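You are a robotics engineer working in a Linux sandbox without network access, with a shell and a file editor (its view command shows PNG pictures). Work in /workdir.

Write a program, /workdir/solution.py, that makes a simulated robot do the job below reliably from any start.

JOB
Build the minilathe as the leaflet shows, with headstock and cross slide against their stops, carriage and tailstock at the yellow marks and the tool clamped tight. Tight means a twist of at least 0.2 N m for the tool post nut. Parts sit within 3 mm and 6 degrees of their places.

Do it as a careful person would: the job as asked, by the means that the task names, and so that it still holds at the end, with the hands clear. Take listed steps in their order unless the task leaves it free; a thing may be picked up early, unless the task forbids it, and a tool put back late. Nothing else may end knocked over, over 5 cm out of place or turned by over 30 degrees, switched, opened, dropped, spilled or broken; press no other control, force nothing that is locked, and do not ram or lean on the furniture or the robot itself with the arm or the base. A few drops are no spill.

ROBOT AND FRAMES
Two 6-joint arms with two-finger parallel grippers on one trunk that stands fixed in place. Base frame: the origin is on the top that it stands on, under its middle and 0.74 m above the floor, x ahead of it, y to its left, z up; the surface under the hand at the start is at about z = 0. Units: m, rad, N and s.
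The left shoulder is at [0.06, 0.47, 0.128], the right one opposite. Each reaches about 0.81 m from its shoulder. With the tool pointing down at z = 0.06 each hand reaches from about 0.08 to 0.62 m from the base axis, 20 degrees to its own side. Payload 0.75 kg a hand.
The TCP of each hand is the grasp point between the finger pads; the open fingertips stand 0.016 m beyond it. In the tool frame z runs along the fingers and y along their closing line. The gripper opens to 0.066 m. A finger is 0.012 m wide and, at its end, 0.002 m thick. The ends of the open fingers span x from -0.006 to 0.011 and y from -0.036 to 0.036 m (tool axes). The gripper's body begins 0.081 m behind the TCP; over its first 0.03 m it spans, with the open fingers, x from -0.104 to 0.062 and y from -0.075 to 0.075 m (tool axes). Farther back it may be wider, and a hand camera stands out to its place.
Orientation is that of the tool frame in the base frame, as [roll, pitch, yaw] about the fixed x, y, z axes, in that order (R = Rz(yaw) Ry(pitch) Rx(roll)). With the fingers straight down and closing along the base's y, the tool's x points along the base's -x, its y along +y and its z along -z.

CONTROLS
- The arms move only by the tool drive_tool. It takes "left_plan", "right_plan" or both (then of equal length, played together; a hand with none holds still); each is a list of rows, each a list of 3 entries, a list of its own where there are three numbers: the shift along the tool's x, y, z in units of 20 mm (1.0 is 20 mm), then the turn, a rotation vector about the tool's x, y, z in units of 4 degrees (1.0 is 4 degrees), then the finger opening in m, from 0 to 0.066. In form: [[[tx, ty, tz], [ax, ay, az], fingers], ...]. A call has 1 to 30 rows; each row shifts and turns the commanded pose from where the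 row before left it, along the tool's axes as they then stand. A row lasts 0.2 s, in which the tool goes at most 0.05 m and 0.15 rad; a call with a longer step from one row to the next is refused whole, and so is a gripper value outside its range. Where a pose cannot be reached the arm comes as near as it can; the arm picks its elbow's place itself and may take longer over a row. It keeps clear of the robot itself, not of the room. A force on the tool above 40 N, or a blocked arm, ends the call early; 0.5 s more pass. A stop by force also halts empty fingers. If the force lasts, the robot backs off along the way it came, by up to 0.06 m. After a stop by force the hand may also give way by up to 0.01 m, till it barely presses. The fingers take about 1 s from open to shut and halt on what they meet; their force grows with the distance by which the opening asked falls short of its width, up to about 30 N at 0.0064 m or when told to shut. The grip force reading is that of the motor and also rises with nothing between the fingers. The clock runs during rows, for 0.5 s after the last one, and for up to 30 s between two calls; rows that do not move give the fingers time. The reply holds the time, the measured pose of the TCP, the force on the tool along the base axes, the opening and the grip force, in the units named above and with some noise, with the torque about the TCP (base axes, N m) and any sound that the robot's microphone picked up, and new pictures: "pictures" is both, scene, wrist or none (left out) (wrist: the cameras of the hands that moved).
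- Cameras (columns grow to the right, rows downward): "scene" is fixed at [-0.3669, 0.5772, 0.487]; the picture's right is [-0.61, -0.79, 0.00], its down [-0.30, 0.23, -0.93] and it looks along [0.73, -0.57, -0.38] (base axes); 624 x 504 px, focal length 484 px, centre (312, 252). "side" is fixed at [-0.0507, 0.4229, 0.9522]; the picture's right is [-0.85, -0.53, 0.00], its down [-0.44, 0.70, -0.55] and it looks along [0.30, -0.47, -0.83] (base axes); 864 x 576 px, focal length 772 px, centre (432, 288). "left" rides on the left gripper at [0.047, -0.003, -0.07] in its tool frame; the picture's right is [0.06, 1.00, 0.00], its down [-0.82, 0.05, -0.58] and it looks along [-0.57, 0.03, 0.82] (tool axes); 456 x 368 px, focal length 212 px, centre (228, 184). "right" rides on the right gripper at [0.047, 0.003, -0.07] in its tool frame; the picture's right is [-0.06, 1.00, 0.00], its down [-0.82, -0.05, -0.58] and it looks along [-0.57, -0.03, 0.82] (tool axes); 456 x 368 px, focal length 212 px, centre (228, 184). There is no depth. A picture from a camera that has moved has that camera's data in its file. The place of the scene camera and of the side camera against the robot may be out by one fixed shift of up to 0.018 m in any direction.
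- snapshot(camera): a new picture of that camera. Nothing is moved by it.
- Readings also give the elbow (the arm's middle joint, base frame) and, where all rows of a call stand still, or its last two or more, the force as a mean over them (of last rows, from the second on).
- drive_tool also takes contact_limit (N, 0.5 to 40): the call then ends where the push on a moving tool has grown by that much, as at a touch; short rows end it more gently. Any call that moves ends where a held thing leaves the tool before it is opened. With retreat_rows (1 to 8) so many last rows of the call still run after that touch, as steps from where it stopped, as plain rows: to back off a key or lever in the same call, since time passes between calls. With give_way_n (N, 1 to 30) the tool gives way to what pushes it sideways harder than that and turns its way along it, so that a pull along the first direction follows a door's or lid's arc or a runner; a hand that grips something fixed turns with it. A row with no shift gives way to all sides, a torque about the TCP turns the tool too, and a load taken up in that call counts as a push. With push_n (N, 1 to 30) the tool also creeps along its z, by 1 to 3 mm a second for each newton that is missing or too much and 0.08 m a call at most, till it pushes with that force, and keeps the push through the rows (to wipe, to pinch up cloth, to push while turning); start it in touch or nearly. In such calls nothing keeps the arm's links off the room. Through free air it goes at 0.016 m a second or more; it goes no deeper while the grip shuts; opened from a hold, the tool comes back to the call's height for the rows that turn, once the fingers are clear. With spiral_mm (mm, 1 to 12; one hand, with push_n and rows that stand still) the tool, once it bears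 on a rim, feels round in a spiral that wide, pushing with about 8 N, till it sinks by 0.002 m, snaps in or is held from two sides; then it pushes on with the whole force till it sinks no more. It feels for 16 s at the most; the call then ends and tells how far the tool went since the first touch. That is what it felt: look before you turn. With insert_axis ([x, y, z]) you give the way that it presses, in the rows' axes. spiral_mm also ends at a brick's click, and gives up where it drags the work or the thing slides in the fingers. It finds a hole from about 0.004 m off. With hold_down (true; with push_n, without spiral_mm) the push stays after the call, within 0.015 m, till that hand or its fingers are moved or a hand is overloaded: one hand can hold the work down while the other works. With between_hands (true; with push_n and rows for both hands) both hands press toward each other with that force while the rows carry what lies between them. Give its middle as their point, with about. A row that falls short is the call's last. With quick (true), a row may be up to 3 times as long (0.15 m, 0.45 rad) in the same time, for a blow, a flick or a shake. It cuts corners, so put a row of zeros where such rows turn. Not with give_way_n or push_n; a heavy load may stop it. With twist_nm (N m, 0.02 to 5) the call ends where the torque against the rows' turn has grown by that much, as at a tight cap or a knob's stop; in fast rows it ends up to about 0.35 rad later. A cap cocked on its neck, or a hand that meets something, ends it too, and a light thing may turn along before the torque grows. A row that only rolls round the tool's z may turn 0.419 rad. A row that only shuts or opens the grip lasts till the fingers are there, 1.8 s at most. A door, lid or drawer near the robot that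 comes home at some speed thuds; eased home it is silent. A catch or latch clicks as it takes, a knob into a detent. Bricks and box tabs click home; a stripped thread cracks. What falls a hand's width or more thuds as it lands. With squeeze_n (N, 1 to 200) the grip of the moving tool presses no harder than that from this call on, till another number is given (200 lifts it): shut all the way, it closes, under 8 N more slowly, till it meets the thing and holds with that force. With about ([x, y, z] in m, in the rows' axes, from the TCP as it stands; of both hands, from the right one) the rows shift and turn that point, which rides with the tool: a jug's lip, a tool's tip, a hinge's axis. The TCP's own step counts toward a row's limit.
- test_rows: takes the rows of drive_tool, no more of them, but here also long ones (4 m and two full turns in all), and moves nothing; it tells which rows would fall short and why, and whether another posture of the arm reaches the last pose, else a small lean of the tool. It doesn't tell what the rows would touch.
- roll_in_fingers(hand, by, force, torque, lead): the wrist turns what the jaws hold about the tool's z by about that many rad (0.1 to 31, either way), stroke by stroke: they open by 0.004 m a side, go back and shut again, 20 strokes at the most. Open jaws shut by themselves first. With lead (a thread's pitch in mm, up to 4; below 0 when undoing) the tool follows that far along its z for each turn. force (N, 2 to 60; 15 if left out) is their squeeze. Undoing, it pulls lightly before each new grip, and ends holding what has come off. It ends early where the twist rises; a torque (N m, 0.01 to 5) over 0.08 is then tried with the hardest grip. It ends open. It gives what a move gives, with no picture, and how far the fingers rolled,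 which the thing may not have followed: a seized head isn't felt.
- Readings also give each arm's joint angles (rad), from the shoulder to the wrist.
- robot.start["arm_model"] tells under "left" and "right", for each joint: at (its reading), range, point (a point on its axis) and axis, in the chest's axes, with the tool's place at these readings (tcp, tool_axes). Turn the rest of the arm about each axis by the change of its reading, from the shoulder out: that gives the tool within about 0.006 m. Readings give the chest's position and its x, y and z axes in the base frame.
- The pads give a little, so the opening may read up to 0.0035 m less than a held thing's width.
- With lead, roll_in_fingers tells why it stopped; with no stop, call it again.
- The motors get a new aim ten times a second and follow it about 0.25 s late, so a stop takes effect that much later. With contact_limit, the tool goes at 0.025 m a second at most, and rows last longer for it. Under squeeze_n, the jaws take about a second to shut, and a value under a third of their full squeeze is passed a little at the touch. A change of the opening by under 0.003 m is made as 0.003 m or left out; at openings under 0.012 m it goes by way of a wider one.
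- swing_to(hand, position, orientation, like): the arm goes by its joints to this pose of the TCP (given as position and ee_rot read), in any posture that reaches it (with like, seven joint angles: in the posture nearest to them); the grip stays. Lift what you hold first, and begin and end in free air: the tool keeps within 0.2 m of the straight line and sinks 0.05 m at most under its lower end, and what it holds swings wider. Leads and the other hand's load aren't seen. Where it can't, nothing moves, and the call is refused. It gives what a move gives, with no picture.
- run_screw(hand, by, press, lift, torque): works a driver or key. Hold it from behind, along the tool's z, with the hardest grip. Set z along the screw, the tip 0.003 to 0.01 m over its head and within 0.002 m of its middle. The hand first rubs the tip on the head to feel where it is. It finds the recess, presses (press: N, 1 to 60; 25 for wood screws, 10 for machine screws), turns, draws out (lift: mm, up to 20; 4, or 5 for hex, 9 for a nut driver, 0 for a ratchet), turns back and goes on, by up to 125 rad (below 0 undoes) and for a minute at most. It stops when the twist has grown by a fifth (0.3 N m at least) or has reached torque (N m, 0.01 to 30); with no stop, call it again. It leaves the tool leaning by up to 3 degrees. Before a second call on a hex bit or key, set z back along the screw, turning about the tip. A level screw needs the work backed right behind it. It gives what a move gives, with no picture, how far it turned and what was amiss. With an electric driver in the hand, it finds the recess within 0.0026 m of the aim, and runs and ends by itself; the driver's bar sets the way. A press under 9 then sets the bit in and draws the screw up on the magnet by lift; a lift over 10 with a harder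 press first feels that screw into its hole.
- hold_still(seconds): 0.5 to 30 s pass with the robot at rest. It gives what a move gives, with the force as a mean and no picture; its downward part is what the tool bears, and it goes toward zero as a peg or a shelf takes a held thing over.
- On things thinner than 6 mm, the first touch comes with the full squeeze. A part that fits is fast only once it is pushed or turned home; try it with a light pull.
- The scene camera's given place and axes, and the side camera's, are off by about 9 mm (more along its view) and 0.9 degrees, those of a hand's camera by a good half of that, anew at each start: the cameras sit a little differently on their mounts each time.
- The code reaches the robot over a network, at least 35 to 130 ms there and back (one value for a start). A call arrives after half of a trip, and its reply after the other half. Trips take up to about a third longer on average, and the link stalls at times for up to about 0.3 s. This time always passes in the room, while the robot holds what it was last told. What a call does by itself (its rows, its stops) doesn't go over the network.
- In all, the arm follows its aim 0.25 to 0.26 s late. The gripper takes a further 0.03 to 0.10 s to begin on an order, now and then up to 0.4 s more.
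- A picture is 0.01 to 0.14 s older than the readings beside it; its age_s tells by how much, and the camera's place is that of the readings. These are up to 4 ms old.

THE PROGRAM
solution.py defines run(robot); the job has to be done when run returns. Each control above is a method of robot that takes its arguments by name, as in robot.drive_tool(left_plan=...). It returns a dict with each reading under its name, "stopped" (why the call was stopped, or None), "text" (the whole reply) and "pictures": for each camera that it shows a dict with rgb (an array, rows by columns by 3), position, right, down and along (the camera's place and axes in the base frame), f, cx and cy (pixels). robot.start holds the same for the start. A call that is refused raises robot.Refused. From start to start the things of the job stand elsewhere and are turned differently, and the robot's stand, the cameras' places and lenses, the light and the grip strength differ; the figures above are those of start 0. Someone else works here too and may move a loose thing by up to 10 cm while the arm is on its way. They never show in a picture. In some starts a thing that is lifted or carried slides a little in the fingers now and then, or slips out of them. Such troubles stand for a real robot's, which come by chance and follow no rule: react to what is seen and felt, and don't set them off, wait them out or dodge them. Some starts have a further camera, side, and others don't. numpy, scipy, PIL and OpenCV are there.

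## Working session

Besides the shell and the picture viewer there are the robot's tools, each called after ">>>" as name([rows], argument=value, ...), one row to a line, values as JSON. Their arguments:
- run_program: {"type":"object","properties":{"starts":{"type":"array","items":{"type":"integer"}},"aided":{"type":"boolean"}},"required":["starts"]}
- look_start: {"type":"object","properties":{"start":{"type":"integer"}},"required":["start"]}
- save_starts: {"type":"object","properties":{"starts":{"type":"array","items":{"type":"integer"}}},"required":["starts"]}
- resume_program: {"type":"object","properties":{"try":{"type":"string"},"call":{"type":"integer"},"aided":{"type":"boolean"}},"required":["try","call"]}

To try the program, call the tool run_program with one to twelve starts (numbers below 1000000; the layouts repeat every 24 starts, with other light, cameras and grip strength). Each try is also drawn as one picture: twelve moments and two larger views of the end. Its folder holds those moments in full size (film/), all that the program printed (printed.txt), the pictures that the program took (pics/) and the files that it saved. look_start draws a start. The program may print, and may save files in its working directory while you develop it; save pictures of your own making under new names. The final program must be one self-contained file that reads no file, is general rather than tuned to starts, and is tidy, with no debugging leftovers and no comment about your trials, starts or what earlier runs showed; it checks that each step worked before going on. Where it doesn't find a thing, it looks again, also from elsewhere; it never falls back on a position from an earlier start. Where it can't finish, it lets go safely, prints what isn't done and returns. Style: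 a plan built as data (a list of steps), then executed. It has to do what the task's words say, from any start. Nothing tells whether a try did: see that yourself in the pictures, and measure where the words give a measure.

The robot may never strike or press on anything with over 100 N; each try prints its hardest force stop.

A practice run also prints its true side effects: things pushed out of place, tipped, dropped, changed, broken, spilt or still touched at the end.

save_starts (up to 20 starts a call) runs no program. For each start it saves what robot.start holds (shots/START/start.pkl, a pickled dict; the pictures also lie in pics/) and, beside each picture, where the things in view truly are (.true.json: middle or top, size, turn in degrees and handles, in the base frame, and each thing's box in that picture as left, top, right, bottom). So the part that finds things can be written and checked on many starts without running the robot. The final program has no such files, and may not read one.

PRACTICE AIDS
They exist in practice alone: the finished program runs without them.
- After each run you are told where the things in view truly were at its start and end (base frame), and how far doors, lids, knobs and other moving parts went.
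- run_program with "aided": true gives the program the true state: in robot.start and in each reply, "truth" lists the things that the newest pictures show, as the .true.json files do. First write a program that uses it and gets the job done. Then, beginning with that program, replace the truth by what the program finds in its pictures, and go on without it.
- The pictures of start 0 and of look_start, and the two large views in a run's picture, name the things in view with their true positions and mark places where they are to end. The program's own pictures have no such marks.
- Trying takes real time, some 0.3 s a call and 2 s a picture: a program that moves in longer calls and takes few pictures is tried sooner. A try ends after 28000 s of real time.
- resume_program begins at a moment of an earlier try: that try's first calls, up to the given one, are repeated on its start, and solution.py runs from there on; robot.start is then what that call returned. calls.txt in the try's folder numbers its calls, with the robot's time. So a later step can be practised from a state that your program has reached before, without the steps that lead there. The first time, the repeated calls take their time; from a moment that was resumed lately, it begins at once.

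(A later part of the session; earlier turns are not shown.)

```bash
cd /workdir && wc -l src/*.py solution.py devrun.py
```

```text
   232 src/a_geo.py
   153 src/b_parts.py
   206 src/c_vis.py
   147 src/d_arm.py
   117 src/e_calib.py
   334 src/f_find.py
   129 src/g_world.py
   355 src/h_plan.py
   160 src/i_steps.py
   277 src/j_rig.py
   314 src/k_build.py
   329 src/l_job.py
  2819 solution.py
    80 devrun.py
  5652 total
```

```bash
cd /workdir && cat src/l_job.py
```

```text
from src.k_build import *  # dev


# ---------------------------------------------------------------- the job

# How near its seat a part has to be: the first figure, and each next one after a further try to do better.
PLACED_WITHIN, PLACED_ANGLE = (1.3, 1.7, 2.1, 2.4), 4 * DEG
TRIES, MISSED = 9, 20


@contextmanager
def remembered(part, tool):
    """Notes the tool's pose on a part if trouble comes of it, so that the next try is made in another way."""
    try:
        yield
    except Trouble:
        part.failed_tries += (tool,)
        raise


class Builder(Hands):
    """Works through the plan, each time from how things are seen to stand."""

    def __init__(self, robot):
        super().__init__(robot)
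        self.parts, self.corrections, self.moved, self.tight = {}, dict.fromkeys(PLAN, 0), [], False

    def named(self, name):
        for thing in self.world.things:
            if thing.name == name:
                return thing
        raise Trouble(f"no {name} is to be seen")

    def step_of(self, part):
        return max((step for step in PLAN if step.part == part.name), key=lambda step: self.parts.get(step) is part)

    def loose(self):
        return [thing for thing in self.world.things if thing.name in PINCHES and not thing.carrier]

    def part_for(self, step):
        """The thing that a step mounts; it's looked for again if it hasn't been found yet."""
        if step not in self.parts:
            free = [thing for thing in self.world.things if thing.name == step.part and thing not in self.parts.values()]
            free = free or self.find([step.part], self.survey(self.arms, RANDOM.uniform(-12, 4)))
            if not free:
                raise Trouble(f"no {step.part} is to be seen")
            self.parts[step] = min(free, key=lambda thing: norm(thing.middle - apply(self.named(step.onto).T, step.seat[:3, 3])))
            if step.has_entered(self.parts[step], self.named(step.onto)):
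                self.settle(self.parts[step], self.parts[step].T)
        return self.parts[step]

    def is_mounted(self, step):
        return step in self.parts and isinstance(self.parts[step].carrier, Thing)

    def is_done(self, step):
        if not self.is_mounted(step):
            return False
        part = self.parts[step]
        short, aside, angle = step.errors(part, part.carrier)
        within = PLACED_WITHIN[min(self.corrections[step], len(PLACED_WITHIN) - 1)]
        return abs(short) < within and norm(aside) < PLACED_WITHIN[-1] and angle < PLACED_ANGLE and (self.tight or step.kind != "screw")

    def measure(self, step, pictures):
        """Puts a mounted part where along its way some pictures bear it out best."""
        part = self.parts[step]
        onto, others, start = part.carrier, self.obstacles(part), part.local
        pictures = [picture for picture in pictures if picture.may_show(part)]

        def worth(local):
            part.local = local
            return sum(e.length * (e.support() - 0.5) for e in fit(part, pictures, others, [1], 0.3 * step.play))

        trials = [inv(onto.T) @ step.pose_at(part, onto, short) for short in np.arange(0, min(step.depth, 22), 2)]
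        gains = np.array([worth(local) for local in trials]) - worth(start)
        part.local = start
        if gains.max() > TELLTALE:
            self.note("  measured", part.name, gains.round())  # dev
            self.world.put(part, onto.T @ trials[gains.argmax()], step.play, onto)
            for picture in pictures:
                self.see(picture)

    def inspect(self, steps, spots, distance):
        """Measures afresh, in views of some spots, how far some steps' parts are from their seats."""
        self.tag = "inspect"  # dev
        before = self.report(steps)  # dev
        for step in steps:
            part = self.parts[step]
            self.world.put(part, step.pose_at(part, part.carrier, step.errors(part, part.carrier)[0]), step.play, part.carrier)
        pictures = [picture for spot in spots for picture in self.views(spot, distance, 2)]
        for step in steps:
            self.measure(step, pictures)
        self.note("  inspected", before, "\n             ->", self.report(steps))  # dev

    def report(self, steps):  # dev
        return " ".join("%s %.1f/%.1f/%.1f" % (s.part[:5], e[0], norm(e[1]), e[2] / DEG) for s in steps if self.is_mounted(s) for e in [s.errors(self.parts[s], self.parts[s].carrier)])  # dev

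    def refit(self, thing, pictures):
        """Looks in pictures for a thing, and for what carries it, near their poses. Returns whether it's seen there."""
        thing.missed, borne, length = 0, 0, 0
        for picture in pictures:
            for link in reversed(thing.chain):
                self.world.follow(picture, link, 3)
        for picture in pictures:
            self.see(picture)
            borne, length = borne - self.doubt(thing), length + self.support.get(thing, (0, 0))[1]
        self.note("  refit", thing.name, round(borne), round(length))  # dev
        return borne > 0 and length > 30

    def find_again(self, thing):
        """Looks for a lost thing where it was, then round about, then on the whole table; it's kept clear of meanwhile."""
        spot, riders = thing.middle, [other for other in self.world.things if thing in other.chain]
        self.tag = "find " + thing.name  # dev
        thing.missed = LOST
        pictures = self.views(spot, 40 + min(thing.shape.radius, 90), 3)
        for rider in riders:
            rider.missed = 0
        if self.refit(thing, pictures):
            return None if thing.carrier else self.settle(thing, thing.T)
        for rider in riders:
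            rider.missed = LOST
        if thing.name in FIXTURES:
            search = Search(self.survey(self.arms), self.sighted())
            found = [find_fixture(search, thing.name, *(spot[:2, None] + (-140, 140)), 180).thing]
        else:
            pictures += self.views(spot, 190, 4)
            found = (pictures and self.find([thing.name], pictures, spot)
                     or self.find([thing.name], self.survey(self.arms, RANDOM.uniform(-12, 4))))
        if not found:
            raise Trouble(f"no {thing.name} is to be seen")
        self.world.things = [other for other in self.world.things if other not in found]
        self.settle(thing, found[0].T)
        for rider in riders:
            rider.missed = 0

    def settle(self, thing, T):
        """Enters a thing that has been found, as mounted if it's seen to be."""
        self.world.put(thing, T, LEVEL if thing.name in FIXTURES else LYING)
        self.parts = {step: part for step, part in self.parts.items() if part is not thing}
        for step, onto in product(PLAN, self.world.things):
            if (step.part, step.onto) == (thing.name, onto.name) and step.has_entered(thing, onto):
                self.world.put(thing, T, step.play, onto)
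                self.parts[step] = thing

    def places(self, step, part, onto):
        """Where a step's part can be taken, and where it's to be brought."""
        if step.has_entered(part, onto):
            return ([Place(part.T[None] @ twin, PICK_GAP, 0, "slot") for twin in symmetries(part.name)],
                    seat_places(step, onto, step.errors(part, onto)[0]))
        return pick_places(part), seat_places(step, onto)

    def choose(self, part, sources, targets):
        """The next move that brings a part toward one of the targets, with the grip that it's held in, if it is."""
        arm = part.carrier if isinstance(part.carrier, Arm) else None
        move = plan_move(self.arms, part, sources, targets, self.obstacles(part), self.picture, arm and self.hold(arm))
        if not move:
            if arm:
                self.free_hand(arm)
            raise Trouble(f"the {part.name} can't be reached")
        self.note(" plan", part.name, move.arm.name, "cost", round(move.cost, 1), move.target.kind, move.target.short, "w", round(move.grip.width), "askew" * bool(move.source.askew), "odd" * (move.grip.cost > 1.9), "tilt", *(round(np.degrees(np.arccos(-(p.path[-1] @ move.grip.T)[2, 2]))) for p in (move.source, move.target)))  # dev
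        return move

    def pick_up(self, part, sources, targets):
        move = self.choose(part, sources, targets)
        with remembered(part, move.source.path[-1] @ move.grip.T):
            self.take(move, part)
            if move.source.kind != "slot":
                self.lift(move.arm)

    def set_aside(self, part, avoided):
        """Moves a loose part to a free place well away from the lathe and from some other things."""
        self.note(" ASIDE", part.name)  # dev
        self.moved.append(part)
        targets = rests(part, self.obstacles(part), RESTS[part.name][:1] + [part.T[2, :3]], avoided + [self.named("bed")])
        self.pick_up(part, pick_places(part), targets)
        move = self.choose(part, pick_places(part), targets)
        self.set_down(move.arm, move.target)

    def blocker(self, part, sources, targets):
        """A loose thing that lies in a part's way to its seat, or without which alone the hand would have room."""
        others = [thing for thing in self.loose() if thing is not part]
        for other in in_the_way(others, apply(targets[0].path, part_skin(part.shape)), 5):
            return other
        for places in (sources, targets):
            if not fitting(self.arms, places, grips(part.name), self.obstacles(part)):
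                for other in sorted(others, key=lambda thing: norm(thing.middle - places[0].path[-1, :3, 3]))[:3]:
                    if other not in self.moved and fitting(self.arms, places, grips(part.name), self.obstacles(part, other)):
                        return other
        return None

    def make_room(self):
        """Brings the bed one move nearer to where all seats are in reach, or moves a part that the lathe would hem in.

        Returns whether there was anything to do.
        """
        bed, loose = self.named("bed"), self.loose()
        fixed = self.obstacles(bed, *loose)
        found = not buildable(self.arms, bed.T, fixed) and plan_drag(self.arms, bed, fixed, loose)
        if found:
            move, blockers = found
            self.note(" DRAG", move.arm.name, len(move.target.path), move.target.path[-1][:2], [t.name for t in blockers])  # dev
            swept = [Thing(bed.name, bed.shape, T) for T in move.target.path]
            self.set_aside(blockers[0], swept) if blockers else self.drag(move, bed)
            return True
        for (step, _, built), part in product(rehearsal(bed.T), loose):
            if part.name == step.part:
                sources = [place for place in pick_places(part) if not place.askew]
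                now, then = (fitting(self.arms, sources, grips(part.name), things) for things in (self.obstacles(part), fixed + built))
                if now and not then and self.moved.count(part) < 2:
                    self.set_aside(part, [])
                    return True
        return False

    def advance(self, step):
        """Brings a step's part one move nearer to its seat."""
        part, onto = self.part_for(step), self.named(step.onto)
        if part.carrier is onto and step.errors(part, onto)[0] < 4:
            self.inspect([step], [part.middle], 45 + part.shape.radius)
            if self.is_done(step):
                return
            self.expect(part)
            self.corrections[step] += 1
        if not isinstance(part.carrier, Arm):
            other = self.blocker(part, *self.places(step, part, onto))
            if other:
                return self.set_aside(other, [part])
            self.pick_up(part, *self.places(step, part, onto))
        move = self.choose(part, *self.places(step, part, onto))
        with remembered(part, move.target.path[-1] @ move.grip.T):
            self.set_down(move.arm, move.target) if move.target.kind == "rest" else self.mount(move, step, onto)

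    def free_hand(self, arm):
        """Lets go of the held part where it will stay: in its opening if it's far enough in, or else on the table."""
        part = self.held(arm)
        step = self.step_of(part)
        onto = self.named(step.onto)
        if step.has_entered(part, onto, step.hold):
            self.let_go(arm, part.T, step.play, onto)
        else:
            if step.has_entered(part, onto, -LINE_UP):
                self.withdraw(arm, step, onto)
            self.put_away(arm)

    def recover(self):
        """Finds again whatever has slipped in the fingers or out of them, or isn't where it was."""
        for arm in filter(self.held, self.arms):
            part = self.held(arm)
            self.set_fingers(arm, 0)
            if arm.width < 3:
                self.note("  DROPPED", part.name, part.middle)  # dev
                step, arm.load = self.step_of(part), 0
                fall = cast(self.obstacles(), part.middle, -Z[None])[0][0] - 12
                self.world.put(part, moved(part.T, -Z * fall * (not step.has_entered(part, self.named(step.onto)))), LYING)
                part.missed = LOST
            elif part.missed > MISSED and not self.world.follow(self.picture, part, 3):
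                part.missed = LOST
                self.free_hand(arm)
                part.missed = LOST
            elif any(thing.missed == LOST for thing in self.obstacles()) or not self.may_go_on(self.step_of(part)):
                self.free_hand(arm)
        while not any(map(self.held, self.arms)):
            lost = [thing for thing in self.world.things if thing.missed > MISSED]
            if not lost:
                break
            self.note("  MISSED", [(t.name, round(t.missed, 0)) for t in lost])  # dev
            self.find_again(min(lost, key=lambda thing: len(thing.chain)))

    def may_go_on(self, step):
        """Whether a step has its part and all steps before it have theirs mounted."""
        return step in self.parts and all(map(self.is_mounted, PLAN[:PLAN.index(step)]))

    def next_step(self):
        """The step whose part is in a hand, or else the first one that isn't done."""
        held = [step for step, part in self.parts.items() if isinstance(part.carrier, Arm)]
        return next(iter(held + [step for step in PLAN if not self.is_done(step)]), None)

    def prepare(self):
        """Makes room till there's nothing more to do."""
        for _ in range(TRIES):
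            try:
                self.recover()
                self.checkpoint(PLAN[0])  # dev
                if not self.make_room():
                    return
            except Trouble as error:
                print(f"making room: {error}")

    def build(self):
        """Does the next step again and again, till a last look finds all done or one has failed too often."""
        tries, reviewed = dict.fromkeys(PLAN + [None], 0), False
        while max(tries.values()) < TRIES:
            step = self.next_step()
            try:
                self.recover()
                step = self.next_step()
                self.checkpoint(step or PLAN[-1])  # dev
                if step:
                    reviewed = False
                    self.advance(step)
                elif reviewed:
                    return
                else:
                    self.inspect(PLAN, apply(self.named("bed").T, [(x, 0, 80) for x in (-100, 0, 105)]), 110)
                    reviewed = True
            except Trouble as error:
                print(f"{step.part if step else 'last look'}: {error}")
            tries[step] += 1

    def finish(self):
        """Lets go of whatever is held and takes the hands clear."""
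        self.deadline += TIME_TO_LET_GO
        for arm in self.arms * 2 if self.world else ():
            with suppress(Trouble, OutOfTime):
                if self.held(arm):
                    self.free_hand(arm)
                if norm(arm.q - arm.parked) > 8 * DEG:
                    self.go(arm, arm.parked, look=False)


def run(robot):
    builder = Builder(robot)
    try:
        builder.explore()
        builder.prepare()
        builder.build()
    except (Trouble, OutOfTime) as error:
        print(f"Giving up: {error}")
    builder.finish()
    left = [f"{step.part} on {step.onto}" for step in PLAN if not builder.is_done(step)]
    print("Not done: " + ", ".join(left) if left else "The lathe is built.")
```

```bash
cd /workdir && cat src/k_build.py
```

```text
from src.j_rig import *  # dev


# ---------------------------------------------------------------- handling parts

HOVER, CAPTURE, GREATEST_SHOVE, GREATEST_PULL = 0.4, 0.45, 14, 24
WRIST_TURN, WRIST_FRICTION, SNUG, TIGHT = 160 * DEG, 0.06, 0.13, 0.2
WIGGLE = np.array([(np.cos(angle), np.sin(angle)) for angle in np.arange(7) * 60 * DEG] + [(0, 0)])
DISC = np.array([spot for spot in 4 * even_points(260) - 2 if norm(spot) < 2])


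class Lost(Trouble):
    """A thing isn't seen where it should be."""

    def __init__(self, thing):
        super().__init__(f"the {thing.name} isn't where it was")
        thing.missed = LOST


class Hands(Rig):
    """Takes, carries, sets down and mounts parts, by short moves with a look after each."""

    def expect(self, *things):
        """Makes sure that the last picture doesn't speak against some things' poses."""
        for thing in things:
            if self.doubt(thing, 0.45) > 4:
                self.note("  lost", thing.name, self.s(thing))  # dev
                raise Lost(thing)

    def stir(self, thing, share):
        """Allows for a touch having moved a thing and all that carries it."""
        for link in thing.chain:
            self.world.loosen(link, share / 4 if link.name == "bed" else share)

    def reach_for(self, arm, part, grip, spare):
        """Goes to where the hand has a part before it, with room for each finger."""
        self.open_to(arm, grip.width + 2 * spare)
        self.go(arm, arm.solve(part.T @ grip.T @ shift(0, 0, -STAND_OFF)))
        self.expect(part)

    def take(self, move, part):
        """Goes to a part and grips it."""
        arm, source = move.arm, move.source
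        self.world.put(part, source.askew.T if source.askew else source.path[-1], part.play, part.carrier)
        aimed = Grip(inv(part.T) @ source.path[-1] @ move.grip.T, move.grip.width)
        self.tag = "take " + part.name  # dev
        self.reach_for(arm, part, aimed, source.gap)
        self.note("  standoff", arm.name, gap(part.T @ aimed.T @ shift(0, 0, -STAND_OFF), arm.tool()) / six(1, 1), self.s(part))  # dev
        turned, lead = other_way_round(part, [self.picture], self.obstacles(part))
        self.note("  way round", round(lead, 1))  # dev
        if lead > TELLTALE and not part.carrier:
            self.world.put(part, turned, LYING)
            raise Trouble(f"the {part.name} lies the other way round")
        self.hand_over(arm, part, move.grip, self.close_in(arm, part, aimed, (22, 9, 3)))

    def close_in(self, arm, part, grip, distances=()):
        """Brings the open fingers round a part by way of some distances from it, and shuts them. Returns their offset."""
        opening = arm.fingers
        try:
            for back in (*distances, 0, 0, 0):
                self.stir(part, 0.1)
                self.shift_to(arm, part.T @ grip.T @ shift(0, 0, -back))
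                self.expect(part)
                off = gap(np.eye(4), inv(part.T @ grip.T) @ arm.tool())
                if norm(off[:3]) < 1.0:
                    break
            if norm(off[:3]) > 3.5:
                raise Trouble(f"the fingers don't get round the {part.name}")
            self.set_fingers(arm, 0)
            self.note("  gripped", off / six(1, 1), self.s(part), "width", round(arm.width, 1), grip.width)  # dev
            if not -3.5 < arm.width - grip.width < 2:
                self.set_fingers(arm, opening)
                raise Lost(part)
        except Trouble:
            self.shift_to(arm, arm.tool() @ shift(0, 0, -STAND_OFF))
            raise
        return gap(np.eye(4), inv(part.T @ grip.T) @ arm.tool())

    def hand_over(self, arm, part, grip, offset):
        """Enters a part as held; the fingers have taken up some of their offset from the grip."""
        held = stepped(grip.T, offset * (1, 0, 1, 0, 1, 0))
        self.world.put(part, arm.tool() @ inv(held), play_in_hand(held), arm)

    def drag(self, move, bed):
        """Grips the bed and draws it over the table, pulling the harder the more it lags."""
        arm, grip, pull = move.arm, move.grip, np.zeros(3)
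        at = apply(grip.T, FINGERTIP)[0]
        points = apply(move.target.path, at * X)
        self.tag = "drag"  # dev
        self.reach_for(arm, bed, grip, PICK_GAP)
        self.close_in(arm, bed, grip, (22, 9))
        try:
            for _ in range(2 * len(points) + 6):
                start, lefts = apply(arm.tool(), FINGERTIP), points - apply(bed.T, at * X)
                if norm(lefts[-1]) < DRAG_STRIDE / 3:
                    break
                left = lefts[min(norm(lefts).argmin() + 1, len(lefts) - 1)]
                stride = unit(left) * min(norm(left), DRAG_STRIDE)
                self.shift_to(arm, dragged(bed.T, at, stride) @ grip.T, look=False, learn=0, push=pull, about=FINGERTIP)
                gain = (apply(arm.tool(), FINGERTIP) - start) * (1, 1, 0)
                self.world.put(bed, dragged(bed.T, at, gain), LEVEL)
                self.look(arm)
                self.note("    drag", stride, gain, "pull", pull, "force", self.last["force"], bed.T[:2, 3], round(np.arctan2(bed.T[1, 0], bed.T[0, 0]) / DEG, 1), self.s(bed), round(arm.width, 1))  # dev
                self.expect(bed)
                pull = pull + 0.3 * (stride - gain)
                pull = unit(pull) * min(norm(pull), GREATEST_PULL)
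        finally:
            self.drive(arm, [arm.q], look=False, learn=0)
            self.set_fingers(arm, OPEN)
            self.world.loosen(bed, 2)
            self.draw_back(arm, bed)

    def carry(self, arm, T, **options):
        """Moves the held part straight to a nearby pose."""
        part = self.held(arm)
        self.shift_to(arm, T @ inv(arm.eye() @ part.local), **options)
        self.expect(part)

    def lift(self, arm):
        part = self.held(arm)
        start, arm.load, trim = part.T, WEIGHTS.get(part.name, 0.3), arm.trim
        for height in (LIFT / 3, LIFT):
            self.world.loosen(part, 0.7)
            self.carry(arm, moved(start, height * Z), learn=0.4 * (height == LIFT))
        self.note("  lifted", gap(moved(start, height * Z), part.T) / six(1, 1), self.s(part), "trim", (arm.trim - trim) / DEG)  # dev

    def bring(self, arm, T):
        """Takes the held part round the things to a pose."""
        part = self.held(arm)
        before = part.local  # dev
        self.world.loosen(part, 0.3)
        self.go(arm, arm.solve(T @ inv(arm.eye() @ part.local)))
        self.expect(part)
        self.note("  brought", gap(T, part.T) / six(1, 1), self.s(part), "slip", gap(before, part.local) / six(1, 1))  # dev

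    def let_go(self, arm, T, part_play, carrier=None):
        """Releases the held part, which is to stay at a pose, draws the hand back and sees that it has."""
        part, width = self.held(arm), arm.width
        arm.load = 0
        self.drive(arm, [arm.q], look=False, learn=0)
        self.world.put(part, T, part_play, carrier)
        postures = arm.solve(arm.tool() @ pose(np.outer((0, 0.3, 0.6, 1), -STAND_OFF * Z)))
        spares = [spare for spare in (8, 5) if arm_room(arm, postures, min(width + 2 * spare, OPEN), self.obstacles(part)).min() > 2]
        self.set_fingers(arm, width + 2 * max(spares + [RELEASE_GAP]))
        self.draw_back(arm, part)

    def draw_back(self, arm, part):
        start = arm.tool()
        for back in (12, STAND_OFF):
            self.stir(part, 0.4)
            self.shift_to(arm, start @ shift(0, 0, -back))
        self.expect(part)
        self.get_clear(arm)

    def set_down(self, arm, place):
        part, rest = self.held(arm), place.path[-1]
        self.tag = "set down " + part.name  # dev
        self.bring(arm, place.path[0])
        for height in (14, 5):
            self.carry(arm, moved(rest, height * Z))
        for _ in range(4):
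            before = part.T[2, 3]
            self.carry(arm, moved(rest, (before - rest[2, 3] - 2.5) * Z), learn=0)
            if part.T[2, 3] > before - 1 or part.T[2, 3] < rest[2, 3] - 2:
                break
        self.note("  down", gap(rest, part.T) / six(1, 1))  # dev
        self.let_go(arm, part.T, LYING)
        self.note("  lies", gap(rest, part.T) / six(1, 1), self.s(part))  # dev

    def put_away(self, arm):
        """Sets the held part down wherever it will lie, as it's held."""
        part = self.held(arm)
        things = self.obstacles(part)
        for ups in (RESTS[part.name], [X, Y, Z, -X, -Y, -Z], [part.T[2, :3]]):
            move = plan_move(self.arms, part, [Place(part.T[None], 0, kind="slot")], rests(part, things, ups), things, self.picture, self.hold(arm))
            if move:
                return self.set_down(arm, move.target)
        raise Trouble(f"there's no place for the {part.name}")

    def hold(self, arm):
        """An arm with the grip that it holds its part in."""
        return arm, Grip(inv(self.held(arm).T) @ arm.tool(), arm.width)

    def line_up(self, arm, step, onto):
        """Brings the held part along the step's approach to just before the opening."""
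        part, hover = self.held(arm), HOVER * Z * step.slides
        stages = [(LINE_UP, 1)] * 2 * (step.approach[2] < LIFT) + [(LINE_UP, 0.35), (LINE_UP, 0)] + [(2, 0)] * 3
        for short, share in stages:
            self.carry(arm, moved(step.pose_at(part, onto, step.depth + short), hover + share * onto.T[:3, :3] @ step.approach))
            self.expect(onto)
            now, aside, angle = step.errors(part, onto)
            self.note("    line", round(now - step.depth, 1), aside - hover, round(angle / DEG, 1), self.s(part, onto))  # dev
            if short < LINE_UP and norm(aside - hover) < 0.7 and angle < 1 * DEG:
                break

    def push_in(self, arm, step, onto, end):
        """Moves the held part along its way till it's a distance short of its seat. Returns whether it got there.

        Each time that it's blocked before the opening, the opening is sought where it's then likeliest to be. Once it's
        in, it steers what it's mounted on back to its place.
        """
        part, stalls, origin = self.held(arm), 0, onto.T
        way = origin[:3, :3] @ step.way
        across = np.linalg.svd(way[None])[2][1:]
        bias = HOVER * Z * step.slides
        guesses, odds = bias + DISC @ across, np.exp(-norm(DISC) / 0.45)
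        firm = step.backed and step.kind != "mark" and end == 0
        for _ in range(32):
            short = step.errors(part, onto)[0]
            inside = step.depth - short
            home = way_home(onto) * (inside > 3 and end < step.depth)
            left = short - end + firm * max(home @ way - 0.4, 0)
            if abs(left) < (6 if end > 20 else 0.4 if firm else 0.7) + 0.7 * (stalls > 0):
                return True
            if stalls > (3 if inside > 2 else 8) or norm(gap(origin, onto.T)[:3]) > GREATEST_SHOVE:
                break
            stride = max(min(left + 0.8 * firm, 2.5 if stalls else max(1.5 - inside, 1.5) if inside < 2 else 1 + 2 * inside, 40), -12)
            tool = moved(step.pose_at(part, onto, short - stride), bias + np.clip(across @ home, -2, 2) @ across) @ inv(arm.eye() @ part.local)
            before = apply(part.T, step.lead)
            self.stir(onto, 0.3)
            self.world.loosen(part, 0.15)
            if stalls:
                postures = arm.solve(moved(tool, 0.7 * WIGGLE @ across - np.outer(np.linspace(stride, 0, len(WIGGLE)) * 0.6, way)))
                push = way * np.sign(stride) * min(stalls, 4) * step.backed
                self.drive(arm, postures, learn=0, push=push, about=apply(inv(tool) @ part.T, step.lead))
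            else:
                self.shift_to(arm, tool, learn=0)
            self.expect(part, onto)
            now, aside, angle = step.errors(part, onto)
            gain = (apply(part.T, step.lead) - before) @ way if firm and now < 1.5 else short - now
            stalls = stalls + 1 if gain / stride < 0.3 and (now < step.depth + 1.5 or abs(stride) > 2.4) else 0
            if now < step.depth - 2:
                bias = 0.6 * bias + 0.4 * aside
            elif stalls:
                odds = odds * (1 - 0.8 * np.exp(-0.5 * (norm(guesses - aside) / CAPTURE) ** 2))
                bias = guesses[(np.exp(-0.5 * (norm(guesses[:, None] - guesses) / CAPTURE) ** 2) @ odds).argmax()]
            self.note("    push", round(stride, 1), "->", round(now, 1), aside, round(angle / DEG, 1), stalls, "bias", bias, "onto", gap(origin, onto.T)[:3], self.s(part, onto))  # dev
        return False

    def withdraw(self, arm, step, onto):
        """Takes the held part back out into free air."""
        self.push_in(arm, step, onto, step.depth + LINE_UP)
        self.carry(arm, moved(self.held(arm).T, onto.T[:3, :3] @ step.approach))

    def mount(self, move, step, onto):
        """Puts the held part onto its seat, or as far toward it as the move goes."""
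        arm, part = move.arm, self.held(move.arm)
        self.tag = "mount " + part.name  # dev
        if not step.has_entered(part, onto):
            self.bring(arm, move.target.path[0])
            self.expect(onto)
            self.line_up(arm, step, onto)
        end = min(step.depth - 2.5, step.errors(part, onto)[0]) if step.kind == "screw" else move.target.short
        if not self.push_in(arm, step, onto, end) and not step.has_entered(part, onto, step.hold):
            self.withdraw(arm, step, onto)
            raise Trouble(f"the {part.name} doesn't go in")
        if step.kind == "screw":
            self.screw(arm, step, onto)
        self.let_go(arm, step.pose_at(part, onto, step.errors(part, onto)[0]), step.play, onto)
        now, aside, angle = step.errors(part, onto)  # dev
        self.note("  released", round(now, 1), aside, round(angle / DEG, 1), self.s(part))  # dev

    def steer_home(self, arm, onto):
        """By the part that is held on them, draws the parts under it back to their places, as long as they follow."""
        for share in (1, 1.5, 1.5):
            home = way_home(onto)
            if norm(home) > 0.9:
                self.stir(onto, 0.5)
                self.carry(arm, moved(self.held(arm).T, share * home), learn=0)
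                self.note("    steered", way_home(onto))  # dev
            if norm(way_home(onto)) > norm(home) - 0.2 and norm(home) < 1.5:
                break

    def stroke(self, arm, step, onto):
        """Turns the held nut till the wrist's range ends or the pads begin to slip. Returns the greatest twist."""
        nut, twists = self.held(arm), [0, 0]
        start = nut.local
        while arm.q[5] < WRIST_TURN - 5 * DEG and (np.array(twists) > SNUG).sum() < 7 and min(twists[-2:]) < 1.8 * TIGHT:
            angle = 5 if max(twists[-2:]) > SNUG else 16 if step.errors(nut, onto)[0] < 1.6 else 80
            self.stir(onto, 0.3)
            self.world.loosen(nut, 0.4)
            self.roll(arm, min(angle * DEG, WRIST_TURN - arm.q[5]))
            twists.append(arm.twist)
            now, aside, angle = step.errors(nut, onto)  # dev
            self.note("    roll", round(arm.q[5] / DEG), "lag", round((arm.aim - arm.q)[5] / DEG, 2), "twist", round(arm.twist, 2), "short", round(now, 2), "walk", gap(start, nut.local)[:3], "home", way_home(onto)[:2], self.s(nut, onto), round(arm.width, 1), [t["yaw"] for t in self.last["truth"] or [] if "nut" in str(t)])  # dev
            self.expect(nut)
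            if norm(gap(start, nut.local)[:3]) > 2.5:
                break
        self.roll(arm, arm.q[5] - arm.aim[5], look=False)
        return np.convolve(twists, (0.5, 0.5)).max()

    def wind_back(self, arm, step, onto):
        """Lets go of the nut, turns the wrist back and grips the nut again."""
        nut = self.held(arm)
        grip = min(grips(nut.name), key=lambda grip: grip.T[2, 2] + grip.cost)
        self.world.put(nut, step.pose_at(nut, onto, step.errors(nut, onto)[0]), step.play, onto)
        self.set_fingers(arm, grip.width + 2 * PICK_GAP)
        self.roll(arm, -WRIST_TURN - arm.q[5])
        turned = Thing(nut.name, nut.shape, arm.tool() @ inv(grip.T))
        self.world.put(nut, step.pose_at(turned, onto, step.errors(nut, onto)[0]), step.play, onto)
        self.hand_over(arm, nut, grip, self.close_in(arm, nut, grip))

    def screw(self, arm, step, onto):
        """Turns the held nut down, stroke by stroke, till two strokes have found it tight with something to spare."""
        arm.load, twists = 0, []
        for _ in range(16):
            self.checkpoint(step)  # dev
            twists.append(self.stroke(arm, step, onto))
            self.note("   stroke", twists[-1])  # dev
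            self.wind_back(arm, step, onto)
            self.steer_home(arm, onto)
            if (np.array(twists) > TIGHT + WRIST_FRICTION).sum() > 1 or (np.array(twists) > SNUG).sum() > 5:
                break
        self.tight = max(twists) > TIGHT + WRIST_FRICTION
```

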